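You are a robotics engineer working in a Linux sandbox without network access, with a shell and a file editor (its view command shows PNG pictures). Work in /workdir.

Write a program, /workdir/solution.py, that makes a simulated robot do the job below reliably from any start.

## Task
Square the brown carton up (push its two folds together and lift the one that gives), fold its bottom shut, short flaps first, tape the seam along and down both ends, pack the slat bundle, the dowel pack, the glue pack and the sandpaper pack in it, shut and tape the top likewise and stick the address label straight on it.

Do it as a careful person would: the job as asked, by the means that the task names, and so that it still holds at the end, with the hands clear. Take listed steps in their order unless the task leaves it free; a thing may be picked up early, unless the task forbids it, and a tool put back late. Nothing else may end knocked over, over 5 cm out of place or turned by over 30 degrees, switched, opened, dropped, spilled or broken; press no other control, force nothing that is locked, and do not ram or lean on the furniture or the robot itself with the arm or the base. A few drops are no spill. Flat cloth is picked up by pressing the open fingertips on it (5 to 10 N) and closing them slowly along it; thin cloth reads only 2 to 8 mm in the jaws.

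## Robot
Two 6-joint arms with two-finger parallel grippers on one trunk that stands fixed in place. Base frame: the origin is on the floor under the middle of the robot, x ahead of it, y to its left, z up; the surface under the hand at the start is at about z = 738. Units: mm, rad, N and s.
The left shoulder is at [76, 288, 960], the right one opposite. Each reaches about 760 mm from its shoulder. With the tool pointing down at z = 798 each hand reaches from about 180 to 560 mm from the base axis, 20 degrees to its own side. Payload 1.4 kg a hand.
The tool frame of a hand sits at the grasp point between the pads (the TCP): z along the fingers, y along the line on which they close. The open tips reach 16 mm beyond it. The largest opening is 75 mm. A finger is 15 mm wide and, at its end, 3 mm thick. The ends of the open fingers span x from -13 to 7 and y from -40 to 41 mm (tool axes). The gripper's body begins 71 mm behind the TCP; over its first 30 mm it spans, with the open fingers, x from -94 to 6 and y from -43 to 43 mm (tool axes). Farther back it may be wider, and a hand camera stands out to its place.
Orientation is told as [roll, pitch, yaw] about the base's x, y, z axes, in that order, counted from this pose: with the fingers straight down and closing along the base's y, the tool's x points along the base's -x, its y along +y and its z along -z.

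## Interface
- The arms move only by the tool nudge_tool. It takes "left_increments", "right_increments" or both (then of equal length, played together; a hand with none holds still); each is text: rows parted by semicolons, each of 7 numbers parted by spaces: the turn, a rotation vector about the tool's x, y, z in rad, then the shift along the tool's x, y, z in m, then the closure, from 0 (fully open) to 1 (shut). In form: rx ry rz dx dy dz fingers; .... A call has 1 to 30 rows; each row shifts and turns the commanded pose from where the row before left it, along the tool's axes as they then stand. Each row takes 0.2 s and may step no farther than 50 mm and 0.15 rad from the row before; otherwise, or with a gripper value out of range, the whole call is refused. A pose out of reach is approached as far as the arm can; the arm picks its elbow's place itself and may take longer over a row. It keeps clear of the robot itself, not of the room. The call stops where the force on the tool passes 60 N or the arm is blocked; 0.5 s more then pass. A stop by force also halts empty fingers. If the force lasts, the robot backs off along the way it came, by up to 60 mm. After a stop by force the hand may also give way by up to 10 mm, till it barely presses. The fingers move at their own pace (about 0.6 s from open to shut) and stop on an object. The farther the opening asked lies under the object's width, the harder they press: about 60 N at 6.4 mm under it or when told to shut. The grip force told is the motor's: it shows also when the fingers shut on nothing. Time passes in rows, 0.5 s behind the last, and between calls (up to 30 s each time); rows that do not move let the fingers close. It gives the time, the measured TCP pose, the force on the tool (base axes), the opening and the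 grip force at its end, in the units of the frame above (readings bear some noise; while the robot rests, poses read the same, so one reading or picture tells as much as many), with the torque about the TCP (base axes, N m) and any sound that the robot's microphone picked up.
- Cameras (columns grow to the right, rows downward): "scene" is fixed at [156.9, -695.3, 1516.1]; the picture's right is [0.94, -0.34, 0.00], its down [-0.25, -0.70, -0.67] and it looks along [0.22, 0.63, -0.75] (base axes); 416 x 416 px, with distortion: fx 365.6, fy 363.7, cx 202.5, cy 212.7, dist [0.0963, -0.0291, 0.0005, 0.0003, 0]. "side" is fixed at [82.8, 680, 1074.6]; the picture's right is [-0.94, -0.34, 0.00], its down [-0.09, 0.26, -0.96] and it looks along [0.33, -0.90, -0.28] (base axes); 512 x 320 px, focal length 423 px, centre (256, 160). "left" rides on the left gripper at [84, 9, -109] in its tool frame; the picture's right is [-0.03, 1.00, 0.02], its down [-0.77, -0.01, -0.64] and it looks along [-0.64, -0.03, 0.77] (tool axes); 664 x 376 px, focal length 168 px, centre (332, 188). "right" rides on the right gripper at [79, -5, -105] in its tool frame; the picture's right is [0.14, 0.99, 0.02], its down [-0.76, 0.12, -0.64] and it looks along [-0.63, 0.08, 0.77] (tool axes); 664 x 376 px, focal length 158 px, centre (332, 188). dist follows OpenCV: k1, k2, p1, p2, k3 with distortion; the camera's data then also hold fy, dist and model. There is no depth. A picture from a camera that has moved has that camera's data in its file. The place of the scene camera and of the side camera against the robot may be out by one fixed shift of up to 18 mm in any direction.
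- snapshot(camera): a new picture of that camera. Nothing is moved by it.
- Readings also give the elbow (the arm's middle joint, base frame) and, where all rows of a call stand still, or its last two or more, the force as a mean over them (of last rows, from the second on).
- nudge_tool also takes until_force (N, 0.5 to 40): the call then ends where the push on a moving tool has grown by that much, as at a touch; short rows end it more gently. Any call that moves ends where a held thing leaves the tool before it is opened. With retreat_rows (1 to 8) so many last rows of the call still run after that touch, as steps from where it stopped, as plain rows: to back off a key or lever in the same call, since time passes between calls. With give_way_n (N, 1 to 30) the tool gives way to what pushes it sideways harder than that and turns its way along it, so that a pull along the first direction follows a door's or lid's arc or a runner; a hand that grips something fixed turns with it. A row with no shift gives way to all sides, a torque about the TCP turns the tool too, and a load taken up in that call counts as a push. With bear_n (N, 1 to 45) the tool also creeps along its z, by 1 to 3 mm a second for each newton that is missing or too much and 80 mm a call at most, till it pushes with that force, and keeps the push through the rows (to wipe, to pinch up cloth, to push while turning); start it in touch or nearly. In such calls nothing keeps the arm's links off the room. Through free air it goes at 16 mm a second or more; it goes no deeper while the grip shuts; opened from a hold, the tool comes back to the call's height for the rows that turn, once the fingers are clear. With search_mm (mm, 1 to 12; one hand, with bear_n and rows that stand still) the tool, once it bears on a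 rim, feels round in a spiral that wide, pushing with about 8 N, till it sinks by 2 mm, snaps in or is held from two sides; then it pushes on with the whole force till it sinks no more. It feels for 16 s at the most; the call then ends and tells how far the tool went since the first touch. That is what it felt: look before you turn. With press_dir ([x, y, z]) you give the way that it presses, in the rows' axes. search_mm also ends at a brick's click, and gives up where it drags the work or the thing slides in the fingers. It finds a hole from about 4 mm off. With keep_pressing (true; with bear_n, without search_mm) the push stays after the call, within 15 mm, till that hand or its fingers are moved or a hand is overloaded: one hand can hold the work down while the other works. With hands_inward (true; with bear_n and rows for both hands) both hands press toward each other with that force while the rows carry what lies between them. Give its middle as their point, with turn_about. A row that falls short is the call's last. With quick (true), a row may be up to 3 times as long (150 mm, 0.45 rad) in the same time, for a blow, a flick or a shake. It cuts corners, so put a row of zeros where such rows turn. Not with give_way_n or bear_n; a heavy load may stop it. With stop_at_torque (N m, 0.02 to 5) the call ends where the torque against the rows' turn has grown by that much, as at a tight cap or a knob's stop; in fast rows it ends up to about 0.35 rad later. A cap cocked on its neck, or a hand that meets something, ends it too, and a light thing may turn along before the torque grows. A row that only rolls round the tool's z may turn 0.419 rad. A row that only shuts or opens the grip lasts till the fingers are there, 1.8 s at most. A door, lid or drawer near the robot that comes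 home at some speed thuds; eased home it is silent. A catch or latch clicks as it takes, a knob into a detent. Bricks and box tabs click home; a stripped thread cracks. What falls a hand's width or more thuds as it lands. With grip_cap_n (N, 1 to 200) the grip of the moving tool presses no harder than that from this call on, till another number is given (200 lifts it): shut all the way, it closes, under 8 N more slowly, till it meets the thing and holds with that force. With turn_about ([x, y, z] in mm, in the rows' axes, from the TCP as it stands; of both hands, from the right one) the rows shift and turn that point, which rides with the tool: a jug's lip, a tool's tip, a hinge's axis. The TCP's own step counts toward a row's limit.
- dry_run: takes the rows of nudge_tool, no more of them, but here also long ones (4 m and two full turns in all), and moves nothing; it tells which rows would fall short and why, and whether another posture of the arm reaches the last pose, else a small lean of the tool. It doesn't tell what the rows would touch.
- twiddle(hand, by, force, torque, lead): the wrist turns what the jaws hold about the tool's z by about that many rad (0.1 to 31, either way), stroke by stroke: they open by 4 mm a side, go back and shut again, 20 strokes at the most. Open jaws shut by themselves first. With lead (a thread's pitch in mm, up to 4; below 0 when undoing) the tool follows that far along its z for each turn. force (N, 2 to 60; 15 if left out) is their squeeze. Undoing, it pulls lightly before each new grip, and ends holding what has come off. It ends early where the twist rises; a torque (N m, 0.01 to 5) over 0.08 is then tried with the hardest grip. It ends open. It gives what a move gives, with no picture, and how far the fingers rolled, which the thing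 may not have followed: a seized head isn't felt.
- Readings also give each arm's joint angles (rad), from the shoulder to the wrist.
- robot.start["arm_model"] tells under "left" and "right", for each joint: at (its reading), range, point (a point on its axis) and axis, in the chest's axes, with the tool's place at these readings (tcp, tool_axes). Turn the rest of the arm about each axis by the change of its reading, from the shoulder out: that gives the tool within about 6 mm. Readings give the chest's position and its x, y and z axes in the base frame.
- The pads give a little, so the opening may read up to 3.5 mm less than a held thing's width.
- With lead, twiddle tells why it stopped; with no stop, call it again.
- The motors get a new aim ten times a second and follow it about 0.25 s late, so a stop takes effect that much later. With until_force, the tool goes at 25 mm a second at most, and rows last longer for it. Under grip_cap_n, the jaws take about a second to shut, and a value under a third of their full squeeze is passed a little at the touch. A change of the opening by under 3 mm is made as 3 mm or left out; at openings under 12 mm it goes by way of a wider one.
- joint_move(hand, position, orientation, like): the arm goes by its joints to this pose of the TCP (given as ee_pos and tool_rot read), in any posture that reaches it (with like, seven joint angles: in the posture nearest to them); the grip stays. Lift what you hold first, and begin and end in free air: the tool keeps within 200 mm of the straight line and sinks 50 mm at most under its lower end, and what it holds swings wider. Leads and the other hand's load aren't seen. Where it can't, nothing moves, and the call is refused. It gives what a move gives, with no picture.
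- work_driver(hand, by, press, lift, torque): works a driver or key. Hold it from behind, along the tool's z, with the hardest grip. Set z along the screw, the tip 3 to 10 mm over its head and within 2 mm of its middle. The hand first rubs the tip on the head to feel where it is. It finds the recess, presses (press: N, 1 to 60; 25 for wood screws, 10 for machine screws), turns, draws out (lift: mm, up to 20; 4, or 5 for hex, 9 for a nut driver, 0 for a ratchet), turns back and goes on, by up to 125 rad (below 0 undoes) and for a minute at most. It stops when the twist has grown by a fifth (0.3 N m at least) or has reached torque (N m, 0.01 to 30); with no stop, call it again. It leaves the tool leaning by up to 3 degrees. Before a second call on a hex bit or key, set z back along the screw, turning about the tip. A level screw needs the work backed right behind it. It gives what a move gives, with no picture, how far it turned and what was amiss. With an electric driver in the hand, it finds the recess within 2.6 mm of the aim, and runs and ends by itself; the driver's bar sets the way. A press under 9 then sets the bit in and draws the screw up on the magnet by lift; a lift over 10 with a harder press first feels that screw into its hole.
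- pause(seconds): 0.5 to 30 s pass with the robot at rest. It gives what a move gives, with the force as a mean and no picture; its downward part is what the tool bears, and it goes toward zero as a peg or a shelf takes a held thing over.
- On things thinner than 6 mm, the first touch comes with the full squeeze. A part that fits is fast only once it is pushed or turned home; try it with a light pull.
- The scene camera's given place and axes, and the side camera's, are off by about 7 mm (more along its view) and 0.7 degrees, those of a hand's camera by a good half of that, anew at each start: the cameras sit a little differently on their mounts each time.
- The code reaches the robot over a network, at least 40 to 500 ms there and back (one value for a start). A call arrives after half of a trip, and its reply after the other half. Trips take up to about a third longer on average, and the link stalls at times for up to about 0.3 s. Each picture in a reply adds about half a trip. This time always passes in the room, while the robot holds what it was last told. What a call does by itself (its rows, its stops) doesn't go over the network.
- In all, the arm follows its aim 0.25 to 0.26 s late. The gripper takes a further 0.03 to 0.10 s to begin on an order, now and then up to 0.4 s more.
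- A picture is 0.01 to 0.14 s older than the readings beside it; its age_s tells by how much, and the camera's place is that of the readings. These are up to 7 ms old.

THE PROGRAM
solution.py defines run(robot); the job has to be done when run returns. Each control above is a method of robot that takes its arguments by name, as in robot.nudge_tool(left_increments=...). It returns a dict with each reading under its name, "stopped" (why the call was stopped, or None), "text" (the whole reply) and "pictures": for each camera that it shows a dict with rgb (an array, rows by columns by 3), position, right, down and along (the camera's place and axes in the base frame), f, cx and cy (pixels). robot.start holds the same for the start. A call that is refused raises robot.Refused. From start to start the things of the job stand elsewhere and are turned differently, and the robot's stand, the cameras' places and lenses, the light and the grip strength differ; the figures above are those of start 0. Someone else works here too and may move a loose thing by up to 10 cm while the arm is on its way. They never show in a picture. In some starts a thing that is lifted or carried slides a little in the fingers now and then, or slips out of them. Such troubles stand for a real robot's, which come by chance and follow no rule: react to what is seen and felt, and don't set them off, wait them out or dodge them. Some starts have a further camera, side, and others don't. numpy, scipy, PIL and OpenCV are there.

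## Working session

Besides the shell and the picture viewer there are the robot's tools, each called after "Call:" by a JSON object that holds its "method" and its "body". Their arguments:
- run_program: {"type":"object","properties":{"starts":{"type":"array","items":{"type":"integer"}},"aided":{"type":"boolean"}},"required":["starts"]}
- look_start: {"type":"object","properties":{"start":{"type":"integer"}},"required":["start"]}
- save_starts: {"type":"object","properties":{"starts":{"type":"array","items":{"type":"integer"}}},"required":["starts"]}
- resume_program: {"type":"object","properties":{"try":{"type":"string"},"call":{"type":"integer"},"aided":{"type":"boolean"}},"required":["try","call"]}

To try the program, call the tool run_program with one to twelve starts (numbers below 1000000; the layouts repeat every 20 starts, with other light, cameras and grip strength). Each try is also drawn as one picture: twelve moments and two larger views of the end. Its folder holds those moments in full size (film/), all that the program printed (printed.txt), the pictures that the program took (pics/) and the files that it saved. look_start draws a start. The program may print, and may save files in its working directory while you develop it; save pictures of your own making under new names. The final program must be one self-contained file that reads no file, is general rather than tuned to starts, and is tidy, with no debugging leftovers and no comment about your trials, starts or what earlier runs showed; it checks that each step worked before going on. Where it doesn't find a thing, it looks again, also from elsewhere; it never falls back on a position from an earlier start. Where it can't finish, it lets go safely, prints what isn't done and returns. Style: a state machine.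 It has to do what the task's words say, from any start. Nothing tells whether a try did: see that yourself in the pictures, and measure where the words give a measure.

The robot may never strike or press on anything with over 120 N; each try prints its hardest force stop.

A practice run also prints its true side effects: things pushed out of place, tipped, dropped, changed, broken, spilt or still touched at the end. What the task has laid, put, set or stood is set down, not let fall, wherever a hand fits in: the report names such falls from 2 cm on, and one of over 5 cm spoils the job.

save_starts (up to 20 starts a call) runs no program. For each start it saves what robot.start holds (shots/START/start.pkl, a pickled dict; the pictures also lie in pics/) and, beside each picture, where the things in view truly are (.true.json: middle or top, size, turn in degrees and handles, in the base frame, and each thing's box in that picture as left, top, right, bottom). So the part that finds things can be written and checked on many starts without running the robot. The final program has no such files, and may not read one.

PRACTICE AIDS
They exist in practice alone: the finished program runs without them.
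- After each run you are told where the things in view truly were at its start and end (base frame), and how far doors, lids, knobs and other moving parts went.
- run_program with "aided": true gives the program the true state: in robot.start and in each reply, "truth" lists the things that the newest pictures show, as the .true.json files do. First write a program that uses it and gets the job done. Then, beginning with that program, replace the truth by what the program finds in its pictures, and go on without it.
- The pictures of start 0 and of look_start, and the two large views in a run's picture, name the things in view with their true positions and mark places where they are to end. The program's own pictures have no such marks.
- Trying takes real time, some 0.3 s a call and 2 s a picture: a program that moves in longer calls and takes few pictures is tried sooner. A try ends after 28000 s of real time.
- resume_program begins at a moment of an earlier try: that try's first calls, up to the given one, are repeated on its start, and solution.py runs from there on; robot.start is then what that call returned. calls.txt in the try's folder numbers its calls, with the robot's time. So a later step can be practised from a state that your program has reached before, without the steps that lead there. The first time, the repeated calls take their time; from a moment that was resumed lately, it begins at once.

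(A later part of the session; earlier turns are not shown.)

Call:
{"method": "run_program", "body": {"starts": [218,221,224,228,229,230,232,233,234,235,237,239], "aided": true}}

```text
start 218: the program ran to its end; ended at 2367 s after 1310 calls; force stops 0; side effects: none; picture: runs/099_start218/film.png
truly, at the start (base frame, mm): brown carton middle [313.0, -82.0, 738.0], turned -69.0 degrees; slat bundle middle [371.0, 151.0, 747.0], turned -11.0 degrees; brown carton inside top [271.0, -98.0, 824.0], turned -69.0 degrees; dowel pack middle [588.0, 211.0, 752.0], turned 19.0 degrees; glue pack middle [579.0, -119.0, 753.0], turned 175.0 degrees; sandpaper pack middle [370.0, 251.0, 748.0], turned -121.0 degrees; address label middle [584.0, -389.0, 811.0], turned -97.0 degrees; brown carton front bottom flap middle [226.0, -116.0, 738.0], turned to 0.0 degrees (shut 90.0, open 0.0); brown carton back bottom flap middle [288.0, -274.0, 747.0], turned to 0.0 degrees (shut 90.0, open 0.0); brown carton back wall middle [375.0, -240.0, 747.0], turned to 178.0 degrees (shut 90.0, open 0.0); brown carton left bottom flap middle [216.0, -82.0, 744.0], turned to 0.0 degrees (shut 90.0, open 0.0); brown carton left wall middle [300.0, -49.0, 744.0], turned to 2.0 degrees (shut 90.0, open 0.0); brown carton right bottom flap middle [304.0, -305.0, 741.0], turned to -0.0 degrees (shut 90.0, open 0.0); brown carton front top flap middle [400.0, -48.0, 738.0], turned to 0.0 degrees (shut 90.0, open 0.0); brown carton back top flap middle [462.0, -206.0, 747.0], turned to 0.0 degrees (shut 90.0, open 0.0); brown carton left top flap middle [384.0, -16.0, 744.0], turned to 0.0 degrees (shut 90.0, open 0.0)
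truly, at the end (base frame, mm): brown carton middle [462.0, 95.0, 788.0], turned -45.0 degrees; slat bundle middle [420.0, 66.0, 755.0], turned 134.0 degrees; brown carton inside top [401.0, 34.0, 744.0], turned -45.0 degrees; dowel pack middle [437.0, 19.0, 791.0], turned 131.0 degrees; glue pack middle [459.0, 63.0, 784.0], turned 135.0 degrees; sandpaper pack middle [378.0, 34.0, 754.0], turned -45.0 degrees; address label middle [584.0, -389.0, 811.0], turned -97.0 degrees; brown carton left top flap middle [345.0, 90.0, 835.0], turned to 89.8 degrees (shut 90.0, open 0.0); brown carton left wall middle [315.0, 121.0, 788.0], turned to 89.9 degrees (shut 90.0, open 0.0); brown carton back top flap middle [370.0, 3.0, 839.0], turned to 90.0 degrees (shut 90.0, open 0.0); brown carton front top flap middle [432.0, 65.0, 839.0], turned to 90.0 degrees (shut 90.0, open 0.0); red tape gun middle [408.0, -380.0, 765.0], turned 112.0 degrees; brown carton left bottom flap middle [345.0, 90.0, 741.0], turned to 89.7 degrees (shut 90.0, open 0.0); brown carton back wall middle [339.0, -27.0, 788.0], turned to 90.1 degrees (shut 90.0, open 0.0); brown carton right top flap middle [456.0, -22.0, 835.0], turned to 89.8 degrees (shut 90.0, open 0.0); brown carton right wall middle [486.0, -52.0, 788.0], turned to 89.9 degrees (shut 90.0, open 0.0)
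truly, parts that move: brown carton front bottom flap turns from 90 (shut) to 0 (open) degrees: 0 at the start, -1.3 to 90.4 on the way, 90 at the end; brown carton back bottom flap turns from 90 (shut) to 0 (open) degrees: 0 at the start, -22.1 to 90.3 on the way, 90 at the end; brown carton back wall turns from 90 (shut) to 0 (open) degrees: 178 at the start, 45 to 178 on the way, 90.1 at the end; brown carton left bottom flap turns from 90 (shut) to 0 (open) degrees: 0 at the start, -0.2 to 159.6 on the way, 89.7 at the end; brown carton left wall turns from 90 (shut) to 0 (open) degrees: 2 at the start, 2 to 135 on the way, 89.9 at the end; brown carton right bottom flap turns from 90 (shut) to 0 (open) degrees: -0 at the start, -0.9 to 153.7 on the way, 89.7 at the end; brown carton front top flap turns from 90 (shut) to 0 (open) degrees: 0 at the start, -1.5 to 90.3 on the way, 90 at the end; brown carton back top flap turns from 90 (shut) to 0 (open) degrees: 0 at the start, -16.4 to 90.3 on the way, 90 at the end
clear space: the slat bundle has moved
clear space: the move ended early: stopped in row 4 (left hand): the held thing left the tool; the commanded pose is now the measured one
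clear space: the glue pack has moved
pack: the move ended early: stopped in row 26 (right hand): the held thing left the tool; the commanded pose is now the measured one
pack: the move ended early: stopped in row 11 (left hand): the held thing left the tool; the commanded pose is now the measured one
tape: the move ended early: stopped in row 25 (right hand): the held thing left the tool; the commanded pose is now the measured one
tape: the move ended early: stopped in row 8 (right hand): the held thing left the tool; the commanded pose is now the measured one

start 221: the program ran to its end; ended at 2451 s after 1322 calls; force stops 0; side effects: none; picture: runs/099_start221/film.png
truly, at the start (base frame, mm): brown carton middle [365.0, 106.0, 750.0], turned -54.0 degrees; slat bundle middle [406.0, 437.0, 760.0], turned -125.0 degrees; brown carton inside top [329.0, 80.0, 836.0], turned -54.0 degrees; dowel pack middle [254.0, 376.0, 764.0], turned 35.0 degrees; glue pack middle [581.0, 242.0, 765.0], turned -59.0 degrees; sandpaper pack middle [598.0, 100.0, 760.0], turned 136.0 degrees; address label middle [758.0, -226.0, 823.0], turned -83.0 degrees; brown carton front bottom flap middle [289.0, 51.0, 750.0], turned to 0.0 degrees (shut 90.0, open 0.0); brown carton back bottom flap middle [390.0, -86.0, 760.0], turned to 0.0 degrees (shut 90.0, open 0.0); brown carton left bottom flap middle [272.0, 81.0, 757.0], turned to 0.0 degrees (shut 90.0, open 0.0); brown carton left top flap middle [417.0, 188.0, 757.0], turned to 0.0 degrees (shut 90.0, open 0.0); brown carton left wall middle [344.0, 135.0, 757.0], turned to 2.0 degrees (shut 90.0, open 0.0); brown carton front top flap middle [441.0, 162.0, 750.0], turned to 0.0 degrees (shut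 90.0, open 0.0); brown carton back wall middle [465.0, -31.0, 760.0], turned to 178.0 degrees (shut 90.0, open 0.0); brown carton back top flap middle [541.0, 25.0, 760.0], turned to 0.0 degrees (shut 90.0, open 0.0); brown carton right top flap middle [559.0, -6.0, 753.0], turned to -0.0 degrees (shut 90.0, open 0.0)
truly, at the end (base frame, mm): brown carton middle [458.0, 32.0, 800.0], turned -68.0 degrees; slat bundle middle [407.0, 13.0, 767.0], turned -68.0 degrees; brown carton inside top [377.0, 0.0, 756.0], turned -68.0 degrees; dowel pack middle [346.0, -3.0, 795.0], turned 111.0 degrees; glue pack middle [401.0, 31.0, 796.0], turned 112.0 degrees; sandpaper pack middle [337.0, 7.0, 767.0], turned -69.0 degrees; address label middle [341.0, -11.0, 853.0], turned 22.0 degrees; red tape gun middle [520.0, -354.0, 777.0], turned -30.0 degrees; brown carton left wall middle [333.0, 113.0, 800.0], turned to 89.9 degrees (shut 90.0, open 0.0); brown carton right wall middle [422.0, -114.0, 800.0], turned to 89.9 degrees (shut 90.0, open 0.0); brown carton right top flap middle [406.0, -73.0, 847.0], turned to 89.8 degrees (shut 90.0, open 0.0); brown carton left top flap middle [348.0, 73.0, 847.0], turned to 89.8 degrees (shut 90.0, open 0.0)
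truly, parts that move: brown carton front bottom flap turns from 90 (shut) to 0 (open) degrees: 0 at the start, -1.8 to 90.3 on the way, 90 at the end; brown carton back bottom flap turns from 90 (shut) to 0 (open) degrees: 0 at the start, -20.1 to 90.4 on the way, 90 at the end; brown carton left bottom flap turns from 90 (shut) to 0 (open) degrees: 0 at the start, -2 to 153 on the way, 89.7 at the end; brown carton left top flap turns from 90 (shut) to 0 (open) degrees: 0 at the start, 0 to 109 on the way, 89.8 at the end; brown carton left wall turns from 90 (shut) to 0 (open) degrees: 2 at the start, 2 to 135 on the way, 89.9 at the end; brown carton front top flap turns from 90 (shut) to 0 (open) degrees: 0 at the start, -3 to 90.3 on the way, 90.1 at the end; brown carton back wall turns from 90 (shut) to 0 (open) degrees: 178 at the start, 45 to 178 on the way, 90.1 at the end; brown carton back top flap turns from 90 (shut) to 0 (open) degrees: 0 at the start, -21.8 to 90.3 on the way, 90.1 at the end
clear space: the slat bundle has moved
fold long: the flap hasn't gone down
fold long: the flap hasn't gone down
fold long: the flap hasn't gone down
fold long: the flap hasn't gone down
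tape: the move ended early: stopped in row 7 (right hand): the held thing left the tool; the commanded pose is now the measured one
tape: the move ended early: stopped in row 18 (right hand): the held thing left the tool; the commanded pose is now the measured one

start 224: the program ran to its end; ended at 2670 s after 1314 calls; force stops 0; side effects: none; picture: runs/099_start224/film.png
truly, at the start (base frame, mm): brown carton middle [367.0, -70.0, 739.0], turned -79.0 degrees; slat bundle middle [436.0, 150.0, 749.0], turned -8.0 degrees; brown carton inside top [323.0, -79.0, 826.0], turned -79.0 degrees; dowel pack middle [448.0, 250.0, 754.0], turned 157.0 degrees; glue pack middle [655.0, 96.0, 756.0], turned -94.0 degrees; sandpaper pack middle [361.0, 300.0, 750.0], turned -104.0 degrees; address label middle [582.0, -407.0, 813.0], turned -95.0 degrees; red tape gun middle [326.0, -524.0, 767.0], turned 47.0 degrees; brown carton left wall middle [360.0, -36.0, 746.0], turned to 2.0 degrees (shut 90.0, open 0.0); brown carton left bottom flap middle [272.0, -53.0, 746.0], turned to 0.0 degrees (shut 90.0, open 0.0); brown carton back bottom flap middle [308.0, -255.0, 749.0], turned to 0.0 degrees (shut 90.0, open 0.0); brown carton left top flap middle [448.0, -18.0, 746.0], turned to 0.0 degrees (shut 90.0, open 0.0); brown carton front bottom flap middle [275.0, -89.0, 739.0], turned to 0.0 degrees (shut 90.0, open 0.0); brown carton front top flap middle [459.0, -52.0, 739.0], turned to 0.0 degrees (shut 90.0, open 0.0); brown carton back wall middle [400.0, -237.0, 749.0], turned to 178.0 degrees (shut 90.0, open 0.0); label feeder middle [608.0, -410.0, 775.0], turned -95.0 degrees
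truly, at the end (base frame, mm): brown carton middle [468.0, 33.0, 790.0], turned -71.0 degrees; slat bundle middle [418.0, 16.0, 757.0], turned 109.0 degrees; brown carton inside top [386.0, 5.0, 746.0], turned -71.0 degrees; dowel pack middle [351.0, 1.0, 785.0], turned -72.0 degrees; glue pack middle [415.0, 29.0, 786.0], turned 109.0 degrees; sandpaper pack middle [348.0, 10.0, 756.0], turned -72.0 degrees; address label middle [345.0, -2.0, 843.0], turned 19.0 degrees; red tape gun middle [329.0, -526.0, 767.0], turned 53.0 degrees; label feeder middle [608.0, -410.0, 775.0], turned -95.0 degrees; brown carton left wall middle [346.0, 120.0, 790.0], turned to 89.9 degrees (shut 90.0, open 0.0); brown carton left top flap middle [360.0, 79.0, 837.0], turned to 89.9 degrees (shut 90.0, open 0.0); brown carton right wall middle [426.0, -110.0, 790.0], turned to 89.9 degrees (shut 90.0, open 0.0); brown carton right top flap middle [412.0, -69.0, 837.0], turned to 89.9 degrees (shut 90.0, open 0.0)
truly, parts that move: brown carton left wall turns from 90 (shut) to 0 (open) degrees: 2 at the start, 2 to 135 on the way, 89.9 at the end; brown carton left bottom flap turns from 90 (shut) to 0 (open) degrees: 0 at the start, 0 to 160.1 on the way, 89.7 at the end; brown carton back bottom flap turns from 90 (shut) to 0 (open) degrees: 0 at the start, -22.5 to 90.4 on the way, 90 at the end; brown carton left top flap turns from 90 (shut) to 0 (open) degrees: 0 at the start, 0 to 110.8 on the way, 89.9 at the end; brown carton front bottom flap turns from 90 (shut) to 0 (open) degrees: 0 at the start, -7.6 to 90.4 on the way, 90 at the end; brown carton front top flap turns from 90 (shut) to 0 (open) degrees: 0 at the start, -2.7 to 90.3 on the way, 90.1 at the end; brown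 carton back wall turns from 90 (shut) to 0 (open) degrees: 178 at the start, 45 to 178 on the way, 90.1 at the end; brown carton back top flap turns from 90 (shut) to 0 (open) degrees: 0 at the start, -20.4 to 90.3 on the way, 90.2 at the end
fold short: the flap hasn't gone down
fold short: the flap hasn't gone down
tape: the move ended early: stopped in row 8 (right hand): the held thing left the tool; the commanded pose is now the measured one
tape: the move ended early: stopped in row 11 (right hand): the held thing left the tool; the commanded pose is now the measured one
tape: the move ended early: stopped in row 11 (right hand): the held thing left the tool; the commanded pose is now the measured one
tape: the right arm met something on its way
recover: the move ended early: stopped in row 1 (right hand): the held thing left the tool; the commanded pose is now the measured one
ready gun: the tape gun isn't found
ready gun: the tape gun has moved
ready gun: the right arm met something on its way
ready gun: the move ended early: stopped in row 10 (right hand): the held thing left the tool; the commanded pose is now the measured one
tape: the tape gun has moved

start 228: the program ran to its end; ended at 1815 s after 961 calls; force stops 0; side effects: none; picture: runs/099_start228/film.png
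truly, at the start (base frame, mm): slat bundle middle [360.0, 284.0, 760.0], turned -147.0 degrees; brown carton inside top [349.0, -39.0, 836.0], turned -98.0 degrees; dowel pack middle [520.0, 319.0, 764.0], turned -152.0 degrees; glue pack middle [586.0, 112.0, 765.0], turned -1.0 degrees; sandpaper pack middle [647.0, -147.0, 760.0], turned 96.0 degrees; address label middle [556.0, -415.0, 823.0], turned -98.0 degrees; red tape gun middle [358.0, -492.0, 777.0], turned -2.0 degrees; brown carton left bottom flap middle [309.0, 2.0, 757.0], turned to 0.0 degrees (shut 90.0, open 0.0); brown carton left wall middle [398.0, -10.0, 757.0], turned to 2.0 degrees (shut 90.0, open 0.0); brown carton front bottom flap middle [300.0, -33.0, 750.0], turned to 0.0 degrees (shut 90.0, open 0.0); brown carton right bottom flap middle [277.0, -236.0, 753.0], turned to -0.0 degrees (shut 90.0, open 0.0); brown carton left top flap middle [487.0, -22.0, 757.0], turned to 0.0 degrees (shut 90.0, open 0.0); brown carton back bottom flap middle [278.0, -201.0, 760.0], turned to 0.0 degrees (shut 90.0, open 0.0); brown carton back wall middle [371.0, -213.0, 760.0], turned to 178.0 degrees (shut 90.0, open 0.0); brown carton front top flap middle [486.0, -57.0, 750.0], turned to 0.0 degrees (shut 90.0, open 0.0); label feeder middle [582.0, -418.0, 785.0], turned -98.0 degrees
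truly, at the end (base frame, mm): slat bundle middle [409.0, 14.0, 767.0], turned -67.0 degrees; brown carton inside top [379.0, -2.0, 756.0], turned -69.0 degrees; dowel pack middle [333.0, 38.0, 784.0], turned -67.0 degrees; glue pack middle [403.0, 31.0, 795.0], turned 111.0 degrees; sandpaper pack middle [354.0, -31.0, 766.0], turned 113.0 degrees; address label middle [342.0, -16.0, 853.0], turned 21.0 degrees; red tape gun middle [346.0, -498.0, 777.0], turned 3.0 degrees; label feeder middle [582.0, -418.0, 785.0], turned -98.0 degrees; brown carton right wall middle [421.0, -116.0, 800.0], turned to 89.9 degrees (shut 90.0, open 0.0); brown carton left wall middle [336.0, 112.0, 800.0], turned to 89.9 degrees (shut 90.0, open 0.0); brown carton right top flap middle [406.0, -75.0, 847.0], turned to 89.8 degrees (shut 90.0, open 0.0); brown carton left top flap middle [351.0, 72.0, 847.0], turned to 89.8 degrees (shut 90.0, open 0.0)
truly, parts that move: brown carton left bottom flap turns from 90 (shut) to 0 (open) degrees: 0 at the start, -0.5 to 161.3 on the way, 89.7 at the end; brown carton left wall turns from 90 (shut) to 0 (open) degrees: 2 at the start, 2 to 135 on the way, 89.9 at the end; brown carton front bottom flap turns from 90 (shut) to 0 (open) degrees: 0 at the start, -1.6 to 90.5 on the way, 90 at the end; brown carton right bottom flap turns from 90 (shut) to 0 (open) degrees: -0 at the start, -1.5 to 153.8 on the way, 89.7 at the end; brown carton left top flap turns from 90 (shut) to 0 (open) degrees: 0 at the start, 0 to 101.4 on the way, 89.8 at the end; brown carton back bottom flap turns from 90 (shut) to 0 (open) degrees: 0 at the start, -21.6 to 90.4 on the way, 90 at the end; brown carton back wall turns from 90 (shut) to 0 (open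) degrees: 178 at the start, 45 to 178 on the way, 90.1 at the end; brown carton front top flap turns from 90 (shut) to 0 (open) degrees: 0 at the start, -1.2 to 90.3 on the way, 90.1 at the end

start 229: the program ran to its end; ended at 1810 s after 961 calls; force stops 0; side effects: none; picture: runs/099_start229/film.png
truly, at the start (base frame, mm): brown carton middle [412.0, -93.0, 738.0], turned -84.0 degrees; slat bundle middle [380.0, 155.0, 748.0], turned 173.0 degrees; brown carton inside top [367.0, -98.0, 825.0], turned -84.0 degrees; dowel pack middle [625.0, -21.0, 754.0], turned -53.0 degrees; glue pack middle [542.0, 182.0, 755.0], turned -47.0 degrees; sandpaper pack middle [424.0, 291.0, 750.0], turned -135.0 degrees; address label middle [603.0, -431.0, 812.0], turned -123.0 degrees; brown carton back bottom flap middle [337.0, -273.0, 748.0], turned to 0.0 degrees (shut 90.0, open 0.0); brown carton back wall middle [431.0, -262.0, 748.0], turned to 178.0 degrees (shut 90.0, open 0.0); brown carton front bottom flap middle [319.0, -104.0, 738.0], turned to 0.0 degrees (shut 90.0, open 0.0); brown carton left bottom flap middle [319.0, -69.0, 745.0], turned to 0.0 degrees (shut 90.0, open 0.0); brown carton left wall middle [408.0, -59.0, 745.0], turned to 2.0 degrees (shut 90.0, open 0.0); brown carton back top flap middle [524.0, -252.0, 748.0], turned to 0.0 degrees (shut 90.0, open 0.0); brown carton front top flap middle [505.0, -83.0, 738.0], turned to 0.0 degrees (shut 90.0, open 0.0); brown carton left top flap middle [497.0, -49.0, 745.0], turned to 0.0 degrees (shut 90.0, open 0.0); red tape gun middle [315.0, -515.0, 766.0], turned 58.0 degrees
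truly, at the end (base frame, mm): brown carton middle [458.0, 16.0, 789.0], turned -62.0 degrees; slat bundle middle [403.0, -11.0, 756.0], turned -62.0 degrees; brown carton inside top [382.0, -25.0, 744.0], turned -62.0 degrees; dowel pack middle [346.0, -45.0, 785.0], turned 118.0 degrees; glue pack middle [391.0, 6.0, 786.0], turned 118.0 degrees; sandpaper pack middle [337.0, -22.0, 756.0], turned 118.0 degrees; address label middle [347.0, -31.0, 842.0], turned 27.0 degrees; red tape gun middle [322.0, -525.0, 766.0], turned 59.0 degrees; label feeder middle [624.0, -446.0, 774.0], turned -123.0 degrees; brown carton right top flap middle [418.0, -95.0, 836.0], turned to 89.8 degrees (shut 90.0, open 0.0); brown carton right wall middle [438.0, -133.0, 789.0], turned to 89.9 degrees (shut 90.0, open 0.0); brown carton back top flap middle [343.0, -45.0, 840.0], turned to 90.1 degrees (shut 90.0, open 0.0); brown carton left wall middle [324.0, 83.0, 789.0], turned to 89.9 degrees (shut 90.0, open 0.0); brown carton left top flap middle [345.0, 45.0, 836.0], turned to 89.8 degrees (shut 90.0, open 0.0)
truly, parts that move: brown carton back bottom flap turns from 90 (shut) to 0 (open) degrees: 0 at the start, -21.1 to 90.4 on the way, 90 at the end; brown carton back wall turns from 90 (shut) to 0 (open) degrees: 178 at the start, 45 to 178 on the way, 90.1 at the end; brown carton front bottom flap turns from 90 (shut) to 0 (open) degrees: 0 at the start, -2.6 to 90.5 on the way, 90 at the end; brown carton left bottom flap turns from 90 (shut) to 0 (open) degrees: 0 at the start, -0.5 to 160 on the way, 89.7 at the end; brown carton left wall turns from 90 (shut) to 0 (open) degrees: 2 at the start, 2 to 135 on the way, 89.9 at the end; brown carton back top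 flap turns from 90 (shut) to 0 (open) degrees: 0 at the start, -15.1 to 90.3 on the way, 90.1 at the end; brown carton front top flap turns from 90 (shut) to 0 (open) degrees: 0 at the start, -1.8 to 90.3 on the way, 90.1 at the end; brown carton left top flap turns from 90 (shut) to 0 (open) degrees: 0 at the start, 0 to 97.5 on the way, 89.8 at the end
pack: the sandpaper pack has moved

start 230: the program ran to its end; ended at 1791 s after 946 calls; force stops 0; side effects: none; picture: runs/099_start230/film.png
truly, at the start (base frame, mm): brown carton middle [406.0, -8.0, 736.0], turned -103.0 degrees; slat bundle middle [471.0, 187.0, 746.0], turned -24.0 degrees; brown carton inside top [362.0, 2.0, 822.0], turned -103.0 degrees; dowel pack middle [700.0, 215.0, 750.0], turned -110.0 degrees; glue pack middle [446.0, 395.0, 752.0], turned -4.0 degrees; sandpaper pack middle [502.0, 302.0, 746.0], turned -26.0 degrees; address label middle [609.0, -264.0, 809.0], turned -83.0 degrees; red tape gun middle [394.0, -423.0, 763.0], turned 23.0 degrees; brown carton left bottom flap middle [326.0, 47.0, 743.0], turned to 0.0 degrees (shut 90.0, open 0.0); brown carton left wall middle [413.0, 27.0, 743.0], turned to 2.0 degrees (shut 90.0, open 0.0); brown carton front bottom flap middle [314.0, 13.0, 736.0], turned to 0.0 degrees (shut 90.0, open 0.0); brown carton right bottom flap middle [272.0, -188.0, 739.0], turned to -0.0 degrees (shut 90.0, open 0.0); brown carton back wall middle [368.0, -173.0, 746.0], turned to 178.0 degrees (shut 90.0, open 0.0); brown carton back bottom flap middle [276.0, -152.0, 746.0], turned to 0.0 degrees (shut 90.0, open 0.0); brown carton left top flap middle [501.0, 7.0, 743.0], turned to 0.0 degrees (shut 90.0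, open 0.0); brown carton back top flap middle [459.0, -194.0, 746.0], turned to 0.0 degrees (shut 90.0, open 0.0)
truly, at the end (base frame, mm): brown carton middle [455.0, 28.0, 786.0], turned -64.0 degrees; slat bundle middle [413.0, 18.0, 753.0], turned 112.0 degrees; brown carton inside top [378.0, -11.0, 742.0], turned -64.0 degrees; dowel pack middle [355.0, -29.0, 780.0], turned -69.0 degrees; glue pack middle [407.0, 34.0, 782.0], turned 113.0 degrees; sandpaper pack middle [342.0, 2.0, 753.0], turned -68.0 degrees; address label middle [343.0, -27.0, 839.0], turned 26.0 degrees; red tape gun middle [388.0, -422.0, 763.0], turned 33.0 degrees; brown carton right top flap middle [413.0, -82.0, 833.0], turned to 89.9 degrees (shut 90.0, open 0.0); brown carton right wall middle [432.0, -120.0, 786.0], turned to 89.9 degrees (shut 90.0, open 0.0); brown carton left wall middle [323.0, 98.0, 786.0], turned to 89.9 degrees (shut 90.0, open 0.0); brown carton left top flap middle [342.0, 59.0, 833.0], turned to 89.9 degrees (shut 90.0, open 0.0); label feeder middle [635.0, -261.0, 771.0], turned -83.0 degrees
truly, parts that move: brown carton left bottom flap turns from 90 (shut) to 0 (open) degrees: 0 at the start, 0 to 159.6 on the way, 89.7 at the end; brown carton left wall turns from 90 (shut) to 0 (open) degrees: 2 at the start, 2 to 135 on the way, 89.9 at the end; brown carton front bottom flap turns from 90 (shut) to 0 (open) degrees: 0 at the start, -0.5 to 90.5 on the way, 90 at the end; brown carton right bottom flap turns from 90 (shut) to 0 (open) degrees: -0 at the start, -0.9 to 153.4 on the way, 89.7 at the end; brown carton back wall turns from 90 (shut) to 0 (open) degrees: 178 at the start, 45 to 178 on the way, 90.1 at the end; brown carton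 back bottom flap turns from 90 (shut) to 0 (open) degrees: 0 at the start, -20.7 to 90.4 on the way, 90 at the end; brown carton left top flap turns from 90 (shut) to 0 (open) degrees: 0 at the start, -1.3 to 111.2 on the way, 89.9 at the end; brown carton back top flap turns from 90 (shut) to 0 (open) degrees: 0 at the start, -19.7 to 90.3 on the way, 90.2 at the end

start 232: the program ran to its end; ended at 1993 s after 1014 calls; force stops 0; side effects: none; picture: runs/099_start232/film.png
truly, at the start (base frame, mm): brown carton middle [439.0, -19.0, 733.0], turned -77.0 degrees; slat bundle middle [536.0, 250.0, 743.0], turned 13.0 degrees; brown carton inside top [395.0, -29.0, 819.0], turned -77.0 degrees; dowel pack middle [442.0, 365.0, 747.0], turned 151.0 degrees; glue pack middle [664.0, 61.0, 748.0], turned -7.0 degrees; sandpaper pack middle [597.0, 364.0, 743.0], turned -3.0 degrees; address label middle [686.0, -184.0, 806.0], turned -77.0 degrees; brown carton front bottom flap middle [347.0, -40.0, 733.0], turned to 0.0 degrees (shut 90.0, open 0.0); brown carton left bottom flap middle [343.0, -5.0, 740.0], turned to 0.0 degrees (shut 90.0, open 0.0); brown carton back bottom flap middle [385.0, -206.0, 742.0], turned to 0.0 degrees (shut 90.0, open 0.0); brown carton left wall middle [431.0, 15.0, 740.0], turned to 2.0 degrees (shut 90.0, open 0.0); brown carton back wall middle [477.0, -185.0, 742.0], turned to 178.0 degrees (shut 90.0, open 0.0); brown carton left top flap middle [518.0, 35.0, 740.0], turned to 0.0 degrees (shut 90.0, open 0.0); brown carton front top flap middle [530.0, 2.0, 733.0], turned to 0.0 degrees (shut 90.0, open 0.0); brown carton back top flap middle [568.0, -164.0, 742.0], turned to 0.0 degrees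 (shut 90.0, open 0.0); label feeder middle [712.0, -178.0, 768.0], turned -77.0 degrees
truly, at the end (base frame, mm): brown carton middle [459.0, 32.0, 783.0], turned -63.0 degrees; slat bundle middle [415.0, 13.0, 750.0], turned 111.0 degrees; brown carton inside top [381.0, -7.0, 739.0], turned -63.0 degrees; dowel pack middle [338.0, 0.0, 779.0], turned -73.0 degrees; glue pack middle [399.0, 29.0, 779.0], turned 113.0 degrees; sandpaper pack middle [341.0, 2.0, 750.0], turned 107.0 degrees; address label middle [343.0, -21.0, 836.0], turned 26.0 degrees; red tape gun middle [550.0, -429.0, 760.0], turned 10.0 degrees; brown carton right top flap middle [417.0, -77.0, 830.0], turned to 89.9 degrees (shut 90.0, open 0.0); brown carton right wall middle [436.0, -116.0, 783.0], turned to 89.9 degrees (shut 90.0, open 0.0); brown carton left wall middle [326.0, 102.0, 783.0], turned to 89.9 degrees (shut 90.0, open 0.0); brown carton left top flap middle [346.0, 63.0, 830.0], turned to 89.9 degrees (shut 90.0, open 0.0)
truly, parts that move: brown carton front bottom flap turns from 90 (shut) to 0 (open) degrees: 0 at the start, -3.3 to 90.4 on the way, 90 at the end; brown carton left bottom flap turns from 90 (shut) to 0 (open) degrees: 0 at the start, 0 to 158.8 on the way, 89.7 at the end; brown carton back bottom flap turns from 90 (shut) to 0 (open) degrees: 0 at the start, -22.3 to 90.4 on the way, 90 at the end; brown carton left wall turns from 90 (shut) to 0 (open) degrees: 2 at the start, 2 to 135 on the way, 89.9 at the end; brown carton back wall turns from 90 (shut) to 0 (open) degrees: 178 at the start, 45 to 178 on the way, 90.1 at the end; brown carton left top flap turns from 90 (shut) to 0 (open) degrees: 0 at the start, 0 to 104.1 on the way,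 89.9 at the end; brown carton front top flap turns from 90 (shut) to 0 (open) degrees: 0 at the start, -11.8 to 90.3 on the way, 90.2 at the end; brown carton back top flap turns from 90 (shut) to 0 (open) degrees: 0 at the start, -20.4 to 90.3 on the way, 90.2 at the end

start 233: the program ran to its end; ended at 2085 s after 958 calls; force stops 0; side effects: none; picture: runs/099_start233/film.png
truly, at the start (base frame, mm): brown carton middle [299.0, 36.0, 735.0], turned -75.0 degrees; slat bundle middle [320.0, 224.0, 745.0], turned -179.0 degrees; brown carton inside top [256.0, 24.0, 822.0], turned -75.0 degrees; dowel pack middle [406.0, 337.0, 749.0], turned 55.0 degrees; glue pack middle [229.0, 300.0, 750.0], turned -175.0 degrees; sandpaper pack middle [494.0, 159.0, 745.0], turned -137.0 degrees; address label middle [542.0, -211.0, 808.0], turned -91.0 degrees; brown carton back wall middle [344.0, -128.0, 745.0], turned to 178.0 degrees (shut 90.0, open 0.0); brown carton back bottom flap middle [254.0, -153.0, 745.0], turned to 0.0 degrees (shut 90.0, open 0.0); brown carton back top flap middle [435.0, -103.0, 745.0], turned to 0.0 degrees (shut 90.0, open 0.0); brown carton left wall middle [290.0, 70.0, 742.0], turned to 2.0 degrees (shut 90.0, open 0.0); brown carton front bottom flap middle [209.0, 11.0, 735.0], turned to 0.0 degrees (shut 90.0, open 0.0); brown carton front top flap middle [390.0, 61.0, 735.0], turned to 0.0 degrees (shut 90.0, open 0.0); brown carton left bottom flap middle [203.0, 46.0, 742.0], turned to 0.0 degrees (shut 90.0, open 0.0); brown carton left top flap middle [377.0, 94.0, 742.0], turned to 0.0 degrees (shut 90.0, open 0.0); label feeder middle [568.0, -211.0, 771.0], turned -91.0 degrees
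truly, at the end (base frame, mm): brown carton middle [437.0, 53.0, 785.0], turned -71.0 degrees; slat bundle middle [394.0, 53.0, 752.0], turned -74.0 degrees; brown carton inside top [354.0, 25.0, 741.0], turned -71.0 degrees; dowel pack middle [321.0, 37.0, 779.0], turned 105.0 degrees; glue pack middle [393.0, 50.0, 781.0], turned -73.0 degrees; sandpaper pack middle [320.0, 41.0, 752.0], turned -76.0 degrees; address label middle [324.0, 19.0, 838.0], turned 19.0 degrees; red tape gun middle [399.0, -422.0, 762.0], turned 33.0 degrees; brown carton left top flap middle [329.0, 100.0, 832.0], turned to 89.8 degrees (shut 90.0, open 0.0); brown carton left wall middle [316.0, 141.0, 785.0], turned to 89.9 degrees (shut 90.0, open 0.0); label feeder middle [569.0, -211.0, 771.0], turned -92.0 degrees; brown carton right wall middle [393.0, -90.0, 785.0], turned to 89.9 degrees (shut 90.0, open 0.0); brown carton right top flap middle [379.0, -49.0, 832.0], turned to 89.8 degrees (shut 90.0, open 0.0); brown carton front top flap middle [396.0, 39.0, 836.0], turned to 90.1 degrees (shut 90.0, open 0.0)
truly, parts that move: brown carton back wall turns from 90 (shut) to 0 (open) degrees: 178 at the start, 45 to 178 on the way, 90.1 at the end; brown carton back bottom flap turns from 90 (shut) to 0 (open) degrees: 0 at the start, -22.4 to 90.4 on the way, 90 at the end; brown carton back top flap turns from 90 (shut) to 0 (open) degrees: 0 at the start, -20.5 to 90.3 on the way, 90.1 at the end; brown carton left wall turns from 90 (shut) to 0 (open) degrees: 2 at the start, 2 to 135 on the way, 89.9 at the end; brown carton front bottom flap turns from 90 (shut) to 0 (open) degrees: 0 at the start, -2.3 to 90.4 on the way, 90 at the end; brown carton front top flap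 turns from 90 (shut) to 0 (open) degrees: 0 at the start, -0.8 to 90.3 on the way, 90.1 at the end; brown carton left bottom flap turns from 90 (shut) to 0 (open) degrees: 0 at the start, -1.1 to 160.8 on the way, 89.7 at the end; brown carton left top flap turns from 90 (shut) to 0 (open) degrees: 0 at the start, 0 to 110.8 on the way, 89.8 at the end

start 234: the program ran to its end; ended at 1097 s after 524 calls; force stops 3, the hardest at 62 N; side effects: none; picture: runs/099_start234/film.png
truly, at the start (base frame, mm): brown carton middle [249.0, -142.0, 735.0], turned -121.0 degrees; slat bundle middle [428.0, 175.0, 745.0], turned 142.0 degrees; brown carton inside top [211.0, -120.0, 822.0], turned -121.0 degrees; dowel pack middle [444.0, -17.0, 749.0], turned -74.0 degrees; glue pack middle [581.0, -81.0, 750.0], turned -62.0 degrees; sandpaper pack middle [413.0, -267.0, 745.0], turned -138.0 degrees; address label middle [254.0, -546.0, 809.0], turned -121.0 degrees; brown carton back top flap middle [244.0, -336.0, 745.0], turned to 0.0 degrees (shut 90.0, open 0.0); brown carton front top flap middle [330.0, -190.0, 735.0], turned to 0.0 degrees (shut 90.0, open 0.0); brown carton back wall middle [163.0, -289.0, 745.0], turned to 178.0 degrees (shut 90.0, open 0.0); brown carton left top flap middle [345.0, -158.0, 742.0], turned to 0.0 degrees (shut 90.0, open 0.0); label feeder middle [277.0, -559.0, 771.0], turned -121.0 degrees; carton leaflet middle [605.0, -393.0, 866.0], turned -121.0 degrees; brown carton left wall middle [267.0, -112.0, 742.0], turned to 2.0 degrees (shut 90.0, open 0.0); brown carton back bottom flap middle [82.0, -241.0, 745.0], turned to 0.0 degrees (shut 90.0, open 0.0); brown carton front bottom flap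 middle [168.0, -95.0, 735.0], turned to 0.0 degrees (shut 90.0, open 0.0)
truly, at the end (base frame, mm): brown carton middle [297.0, -50.0, 870.0], turned -64.0 degrees; slat bundle middle [583.0, 215.0, 745.0], turned 120.0 degrees; brown carton inside top [374.0, -12.0, 915.0], turned -64.0 degrees; dowel pack middle [463.0, -638.0, 749.0], turned 140.0 degrees; glue pack middle [366.0, -636.0, 750.0], turned 61.0 degrees; sandpaper pack middle [363.0, -439.0, 745.0], turned -120.0 degrees; address label middle [254.0, -546.0, 809.0], turned -121.0 degrees; label feeder middle [277.0, -559.0, 771.0], turned -121.0 degrees; carton leaflet middle [605.0, -393.0, 866.0], turned -121.0 degrees; brown carton right wall middle [430.0, -123.0, 870.0], turned to 88.0 degrees (shut 90.0, open 0.0); brown carton right bottom flap middle [412.0, -84.0, 917.0], turned to 89.6 degrees (shut 90.0, open 0.0); brown carton left wall middle [322.0, 95.0, 870.0], turned to 88.0 degrees (shut 90.0, open 0.0); brown carton left bottom flap middle [340.0, 56.0, 912.0], turned to 95.9 degrees (shut 90.0, open 0.0); brown carton front bottom flap middle [327.0, -35.0, 948.0], turned to 51.2 degrees (shut 90.0, open 0.0); brown carton right top flap middle [429.0, -124.0, 780.0], turned to -0.0 degrees (shut 90.0, open 0.0); brown carton back bottom flap middle [424.0, 7.0, 947.0], turned to 51.9 degrees (shut 90.0, open 0.0)
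truly, parts that move: brown carton back top flap turns from 90 (shut) to 0 (open) degrees: 0 at the start, 0 to 2.8 on the way, 1.2 at the end; brown carton front top flap turns from 90 (shut) to 0 (open) degrees: 0 at the start, -0.1 to 1 on the way, 1 at the end; brown carton back wall turns from 90 (shut) to 0 (open) degrees: 178 at the start, 45 to 178 on the way, 92 at the end; brown carton left top flap turns from 90 (shut) to 0 (open) degrees: 0 at the start, 0 to 0.9 on the way, 0.8 at the end; brown carton left wall turns from 90 (shut) to 0 (open) degrees: 2 at the start, 2 to 135 on the way, 88 at the end; brown carton back bottom flap turns from 90 (shut) to 0 (open) degrees: 0 at the start, -21.6 to 90 on the way, 51.9 at the end; brown carton front bottom flap turns from 90 (shut) to 0 (open) degrees: 0 at the start, -0.3 to 88.3 on the way, 51.2 at the end; brown carton left bottom flap turns from 90 (shut) to 0 (open) degrees: 0 at the start, 0 to 159.6 on the way, 95.9 at the end
clear space: the glue pack has moved
ready gun: the tape gun isn't in the hand
ready gun: the move ended early: stopped in row 5 (right hand): the force on the tool passed its limit at 60 N (the readings are from after the stop); the commanded pose is now the measured one
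ready gun: the move ended early: stopped in row 10 (right hand): the force on the tool passed its limit at 62 N (the readings are from after the stop); the commanded pose is now the measured one
ready gun: the move ended early: stopped in row 9 (right hand): the force on the tool passed its limit at 62 N (the readings are from after the stop); the commanded pose is now the measured one
ready gun: the tape gun has moved
ready gun: the tape gun isn't in the hand
ready gun: the tape gun isn't in the hand
Not done: shutting and taping its bottom, packing it, shutting and taping its top, sticking the label on

start 235: the program ran to its end; ended at 2079 s after 1019 calls; force stops 0; side effects: none; picture: runs/099_start235/film.png
truly, at the start (base frame, mm): brown carton middle [359.0, -124.0, 743.0], turned -95.0 degrees; slat bundle middle [432.0, 63.0, 753.0], turned 157.0 degrees; brown carton inside top [314.0, -120.0, 829.0], turned -95.0 degrees; dowel pack middle [409.0, 261.0, 758.0], turned -146.0 degrees; glue pack middle [562.0, 162.0, 759.0], turned -159.0 degrees; sandpaper pack middle [557.0, -165.0, 754.0], turned 106.0 degrees; address label middle [516.0, -497.0, 816.0], turned -103.0 degrees; brown carton back wall middle [343.0, -293.0, 753.0], turned to 178.0 degrees (shut 90.0, open 0.0); brown carton back bottom flap middle [249.0, -285.0, 753.0], turned to 0.0 degrees (shut 90.0, open 0.0); brown carton right wall middle [340.0, -329.0, 746.0], turned to 2.0 degrees (shut 90.0, open 0.0); brown carton right bottom flap middle [250.0, -320.0, 746.0], turned to -0.0 degrees (shut 90.0, open 0.0); brown carton back top flap middle [436.0, -302.0, 753.0], turned to 0.0 degrees (shut 90.0, open 0.0); brown carton front bottom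 flap middle [265.0, -116.0, 743.0], turned to 0.0 degrees (shut 90.0, open 0.0); brown carton right top flap middle [429.0, -337.0, 746.0], turned to -0.0 degrees (shut 90.0, open 0.0); brown carton left wall middle [362.0, -89.0, 750.0], turned to 2.0 degrees (shut 90.0, open 0.0); brown carton left bottom flap middle [272.0, -81.0, 750.0], turned to 0.0 degrees (shut 90.0, open 0.0)
truly, at the end (base frame, mm): brown carton middle [480.0, 13.0, 793.0], turned -71.0 degrees; slat bundle middle [430.0, -4.0, 760.0], turned -71.0 degrees; brown carton inside top [398.0, -15.0, 749.0], turned -71.0 degrees; dowel pack middle [372.0, -18.0, 788.0], turned -73.0 degrees; glue pack middle [425.0, 14.0, 790.0], turned -71.0 degrees; sandpaper pack middle [374.0, -45.0, 760.0], turned 107.0 degrees; address label middle [361.0, -23.0, 846.0], turned 18.0 degrees; red tape gun middle [301.0, -534.0, 770.0], turned 32.0 degrees; label feeder middle [542.0, -503.0, 778.0], turned -104.0 degrees; brown carton right wall middle [436.0, -130.0, 793.0], turned to 89.9 degrees (shut 90.0, open 0.0); brown carton right top flap middle [423.0, -89.0, 840.0], turned to 89.8 degrees (shut 90.0, open 0.0); brown carton left wall middle [359.0, 101.0, 793.0], turned to 89.9 degrees (shut 90.0, open 0.0); brown carton left top flap middle [373.0, 60.0, 840.0], turned to 89.8 degrees (shut 90.0, open 0.0)
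truly, parts that move: brown carton back wall turns from 90 (shut) to 0 (open) degrees: 178 at the start, 45.1 to 178 on the way, 90.1 at the end; brown carton back bottom flap turns from 90 (shut) to 0 (open) degrees: 0 at the start, -22 to 90.4 on the way, 90 at the end; brown carton right wall turns from 90 (shut) to 0 (open) degrees: 2 at the start, 2 to 134.9 on the way, 89.9 at the end; brown carton right bottom flap turns from 90 (shut) to 0 (open) degrees: -0 at the start, -1.6 to 153.2 on the way, 89.7 at the end; brown carton back top flap turns from 90 (shut) to 0 (open) degrees: 0 at the start, -17.4 to 90.3 on the way, 89.9 at the end; brown carton front bottom flap turns from 90 (shut) to 0 (open) degrees: 0 at the start, -1.5 to 90.5 on the way, 90 at the end; brown carton right top flap turns from 90 (shut) to 0 (open) degrees: -0 at the start, -0 to 112.1 on the way, 89.8 at the end; brown carton left wall turns from 90 (shut) to 0 (open) degrees: 2 at the start, 2 to 134.9 on the way, 89.9 at the end

start 237: the program ran to its end; ended at 2125 s after 1007 calls; force stops 0; side effects: none; picture: runs/099_start237/film.png
truly, at the start (base frame, mm): brown carton middle [328.0, -128.0, 739.0], turned -101.0 degrees; slat bundle middle [381.0, 73.0, 749.0], turned -28.0 degrees; brown carton inside top [284.0, -119.0, 825.0], turned -101.0 degrees; dowel pack middle [304.0, 264.0, 753.0], turned 119.0 degrees; glue pack middle [447.0, 250.0, 754.0], turned 8.0 degrees; sandpaper pack middle [579.0, -128.0, 749.0], turned 39.0 degrees; address label middle [467.0, -507.0, 812.0], turned -101.0 degrees; brown carton left wall middle [334.0, -93.0, 746.0], turned to 2.0 degrees (shut 90.0, open 0.0); brown carton front bottom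 flap middle [236.0, -109.0, 739.0], turned to 0.0 degrees (shut 90.0, open 0.0); brown carton left bottom flap middle [246.0, -76.0, 746.0], turned to 0.0 degrees (shut 90.0, open 0.0); brown carton back wall middle [295.0, -294.0, 749.0], turned to 178.0 degrees (shut 90.0, open 0.0); brown carton back bottom flap middle [203.0, -276.0, 749.0], turned to 0.0 degrees (shut 90.0, open 0.0); brown carton front top flap middle [420.0, -146.0, 739.0], turned to 0.0 degrees (shut 90.0, open 0.0); brown carton left top flap middle [423.0, -111.0, 746.0], turned to 0.0 degrees (shut 90.0, open 0.0); brown carton back top flap middle [387.0, -312.0, 749.0], turned to 0.0 degrees (shut 90.0, open 0.0); red tape gun middle [268.0, -546.0, 766.0], turned -18.0 degrees
truly, at the end (base frame, mm): brown carton middle [466.0, 27.0, 789.0], turned -67.0 degrees; slat bundle middle [416.0, 13.0, 756.0], turned 114.0 degrees; brown carton inside top [387.0, -7.0, 745.0], turned -67.0 degrees; dowel pack middle [354.0, -16.0, 782.0], turned -68.0 degrees; glue pack middle [410.0, 23.0, 785.0], turned -68.0 degrees; sandpaper pack middle [365.0, -35.0, 755.0], turned -69.0 degrees; address label middle [353.0, -24.0, 842.0], turned 23.0 degrees; label feeder middle [492.0, -512.0, 774.0], turned -101.0 degrees; red tape gun middle [259.0, -551.0, 766.0], turned -12.0 degrees; brown carton right top flap middle [418.0, -79.0, 836.0], turned to 89.8 degrees (shut 90.0, open 0.0); brown carton right wall middle [435.0, -119.0, 789.0], turned to 89.9 degrees (shut 90.0, open 0.0); brown carton left wall middle [338.0, 105.0, 789.0], turned to 89.9 degrees (shut 90.0, open 0.0); brown carton left top flap middle [356.0, 65.0, 836.0], turned to 89.8 degrees (shut 90.0, open 0.0)
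truly, parts that move: brown carton left wall turns from 90 (shut) to 0 (open) degrees: 2 at the start, 2 to 135 on the way, 89.9 at the end; brown carton front bottom flap turns from 90 (shut) to 0 (open) degrees: 0 at the start, -2.6 to 90.4 on the way, 90 at the end; brown carton left bottom flap turns from 90 (shut) to 0 (open) degrees: 0 at the start, 0 to 159.5 on the way, 89.7 at the end; brown carton back wall turns from 90 (shut) to 0 (open) degrees: 178 at the start, 45 to 178 on the way, 90.1 at the end; brown carton back bottom flap turns from 90 (shut) to 0 (open) degrees: 0 at the start, -22.7 to 90.3 on the way, 90 at the end; brown carton front top flap turns from 90 (shut) to 0 (open) degrees: 0 at the start, -0.5 to 90.3 on the way, 90.1 at the end; brown carton left top flap turns from 90 (shut) to 0 (open) degrees: 0 at the start, 0 to 102.1 on the way, 89.8 at the end; brown carton back top flap turns from 90 (shut) to 0 (open) degrees: 0 at the start, -20.5 to 90.3 on the way, 90 at the end

start 239: the program ran to its end; ended at 2068 s after 971 calls; force stops 0; side effects: none; picture: runs/099_start239/film.png
truly, at the start (base frame, mm): brown carton middle [434.0, 152.0, 744.0], turned -98.0 degrees; slat bundle middle [285.0, 339.0, 754.0], turned -148.0 degrees; brown carton inside top [390.0, 158.0, 830.0], turned -98.0 degrees; dowel pack middle [636.0, 142.0, 757.0], turned 73.0 degrees; glue pack middle [547.0, 465.0, 758.0], turned -42.0 degrees; sandpaper pack middle [363.0, 555.0, 754.0], turned 48.0 degrees; address label middle [639.0, -67.0, 817.0], turned -91.0 degrees; red tape gun middle [572.0, -297.0, 771.0], turned 37.0 degrees; brown carton right bottom flap middle [317.0, -39.0, 747.0], turned to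 -0.0 degrees (shut 90.0, open 0.0); brown carton right wall middle [406.0, -51.0, 747.0], turned to 2.0 degrees (shut 90.0, open 0.0); brown carton back bottom flap middle [318.0, -3.0, 754.0], turned to 0.0 degrees (shut 90.0, open 0.0); brown carton back wall middle [411.0, -16.0, 754.0], turned to 178.0 degrees (shut 90.0, open 0.0); brown carton back top flap middle [504.0, -29.0, 754.0], turned to 0.0 degrees (shut 90.0, open 0.0)
truly, at the end (base frame, mm): brown carton middle [447.0, -55.0, 794.0], turned -119.0 degrees; slat bundle middle [408.0, -31.0, 761.0], turned -121.0 degrees; brown carton inside top [371.0, -13.0, 750.0], turned -119.0 degrees; dowel pack middle [356.0, 14.0, 787.0], turned 56.0 degrees; glue pack middle [419.0, -12.0, 789.0], turned 58.0 degrees; sandpaper pack middle [359.0, 23.0, 760.0], turned 58.0 degrees; address label middle [405.0, -26.0, 847.0], turned -29.0 degrees; red tape gun middle [571.0, -295.0, 771.0], turned 45.0 degrees; brown carton right top flap middle [333.0, -82.0, 841.0], turned to 89.9 degrees (shut 90.0, open 0.0); brown carton right wall middle [312.0, -119.0, 794.0], turned to 89.9 degrees (shut 90.0, open 0.0); brown carton left wall middle [431.0, 93.0, 794.0], turned to 89.9 degrees (shut 90.0, open 0.0); brown carton left top flap middle [410.0, 56.0, 841.0], turned to 89.9 degrees (shut 90.0, open 0.0); brown carton front top flap middle [409.0, -34.0, 845.0], turned to 90.2 degrees (shut 90.0, open 0.0)
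truly, parts that move: brown carton right bottom flap turns from 90 (shut) to 0 (open) degrees: -0 at the start, -0 to 153.8 on the way, 89.7 at the end; brown carton right wall turns from 90 (shut) to 0 (open) degrees: 2 at the start, 2 to 135 on the way, 89.9 at the end; brown carton back bottom flap turns from 90 (shut) to 0 (open) degrees: 0 at the start, -23 to 90.3 on the way, 90 at the end; brown carton back wall turns from 90 (shut) to 0 (open) degrees: 178 at the start, 45 to 178 on the way, 90.1 at the end; brown carton back top flap turns from 90 (shut) to 0 (open) degrees: 0 at the start, -21.5 to 90.3 on the way, 90.2 at the end; brown carton left bottom flap turns from 90 (shut) to 0 (open) degrees: 0 at the start, 0 to 159 on the way, 89.7 at the end; brown carton left wall turns from 90 (shut) to 0 (open) degrees: 2 at the start, 2 to 135 on the way, 89.9 at the end; brown carton front bottom flap turns from 90 (shut) to 0 (open) degrees: 0 at the start, 0 to 90.4 on the way, 90 at the end
```

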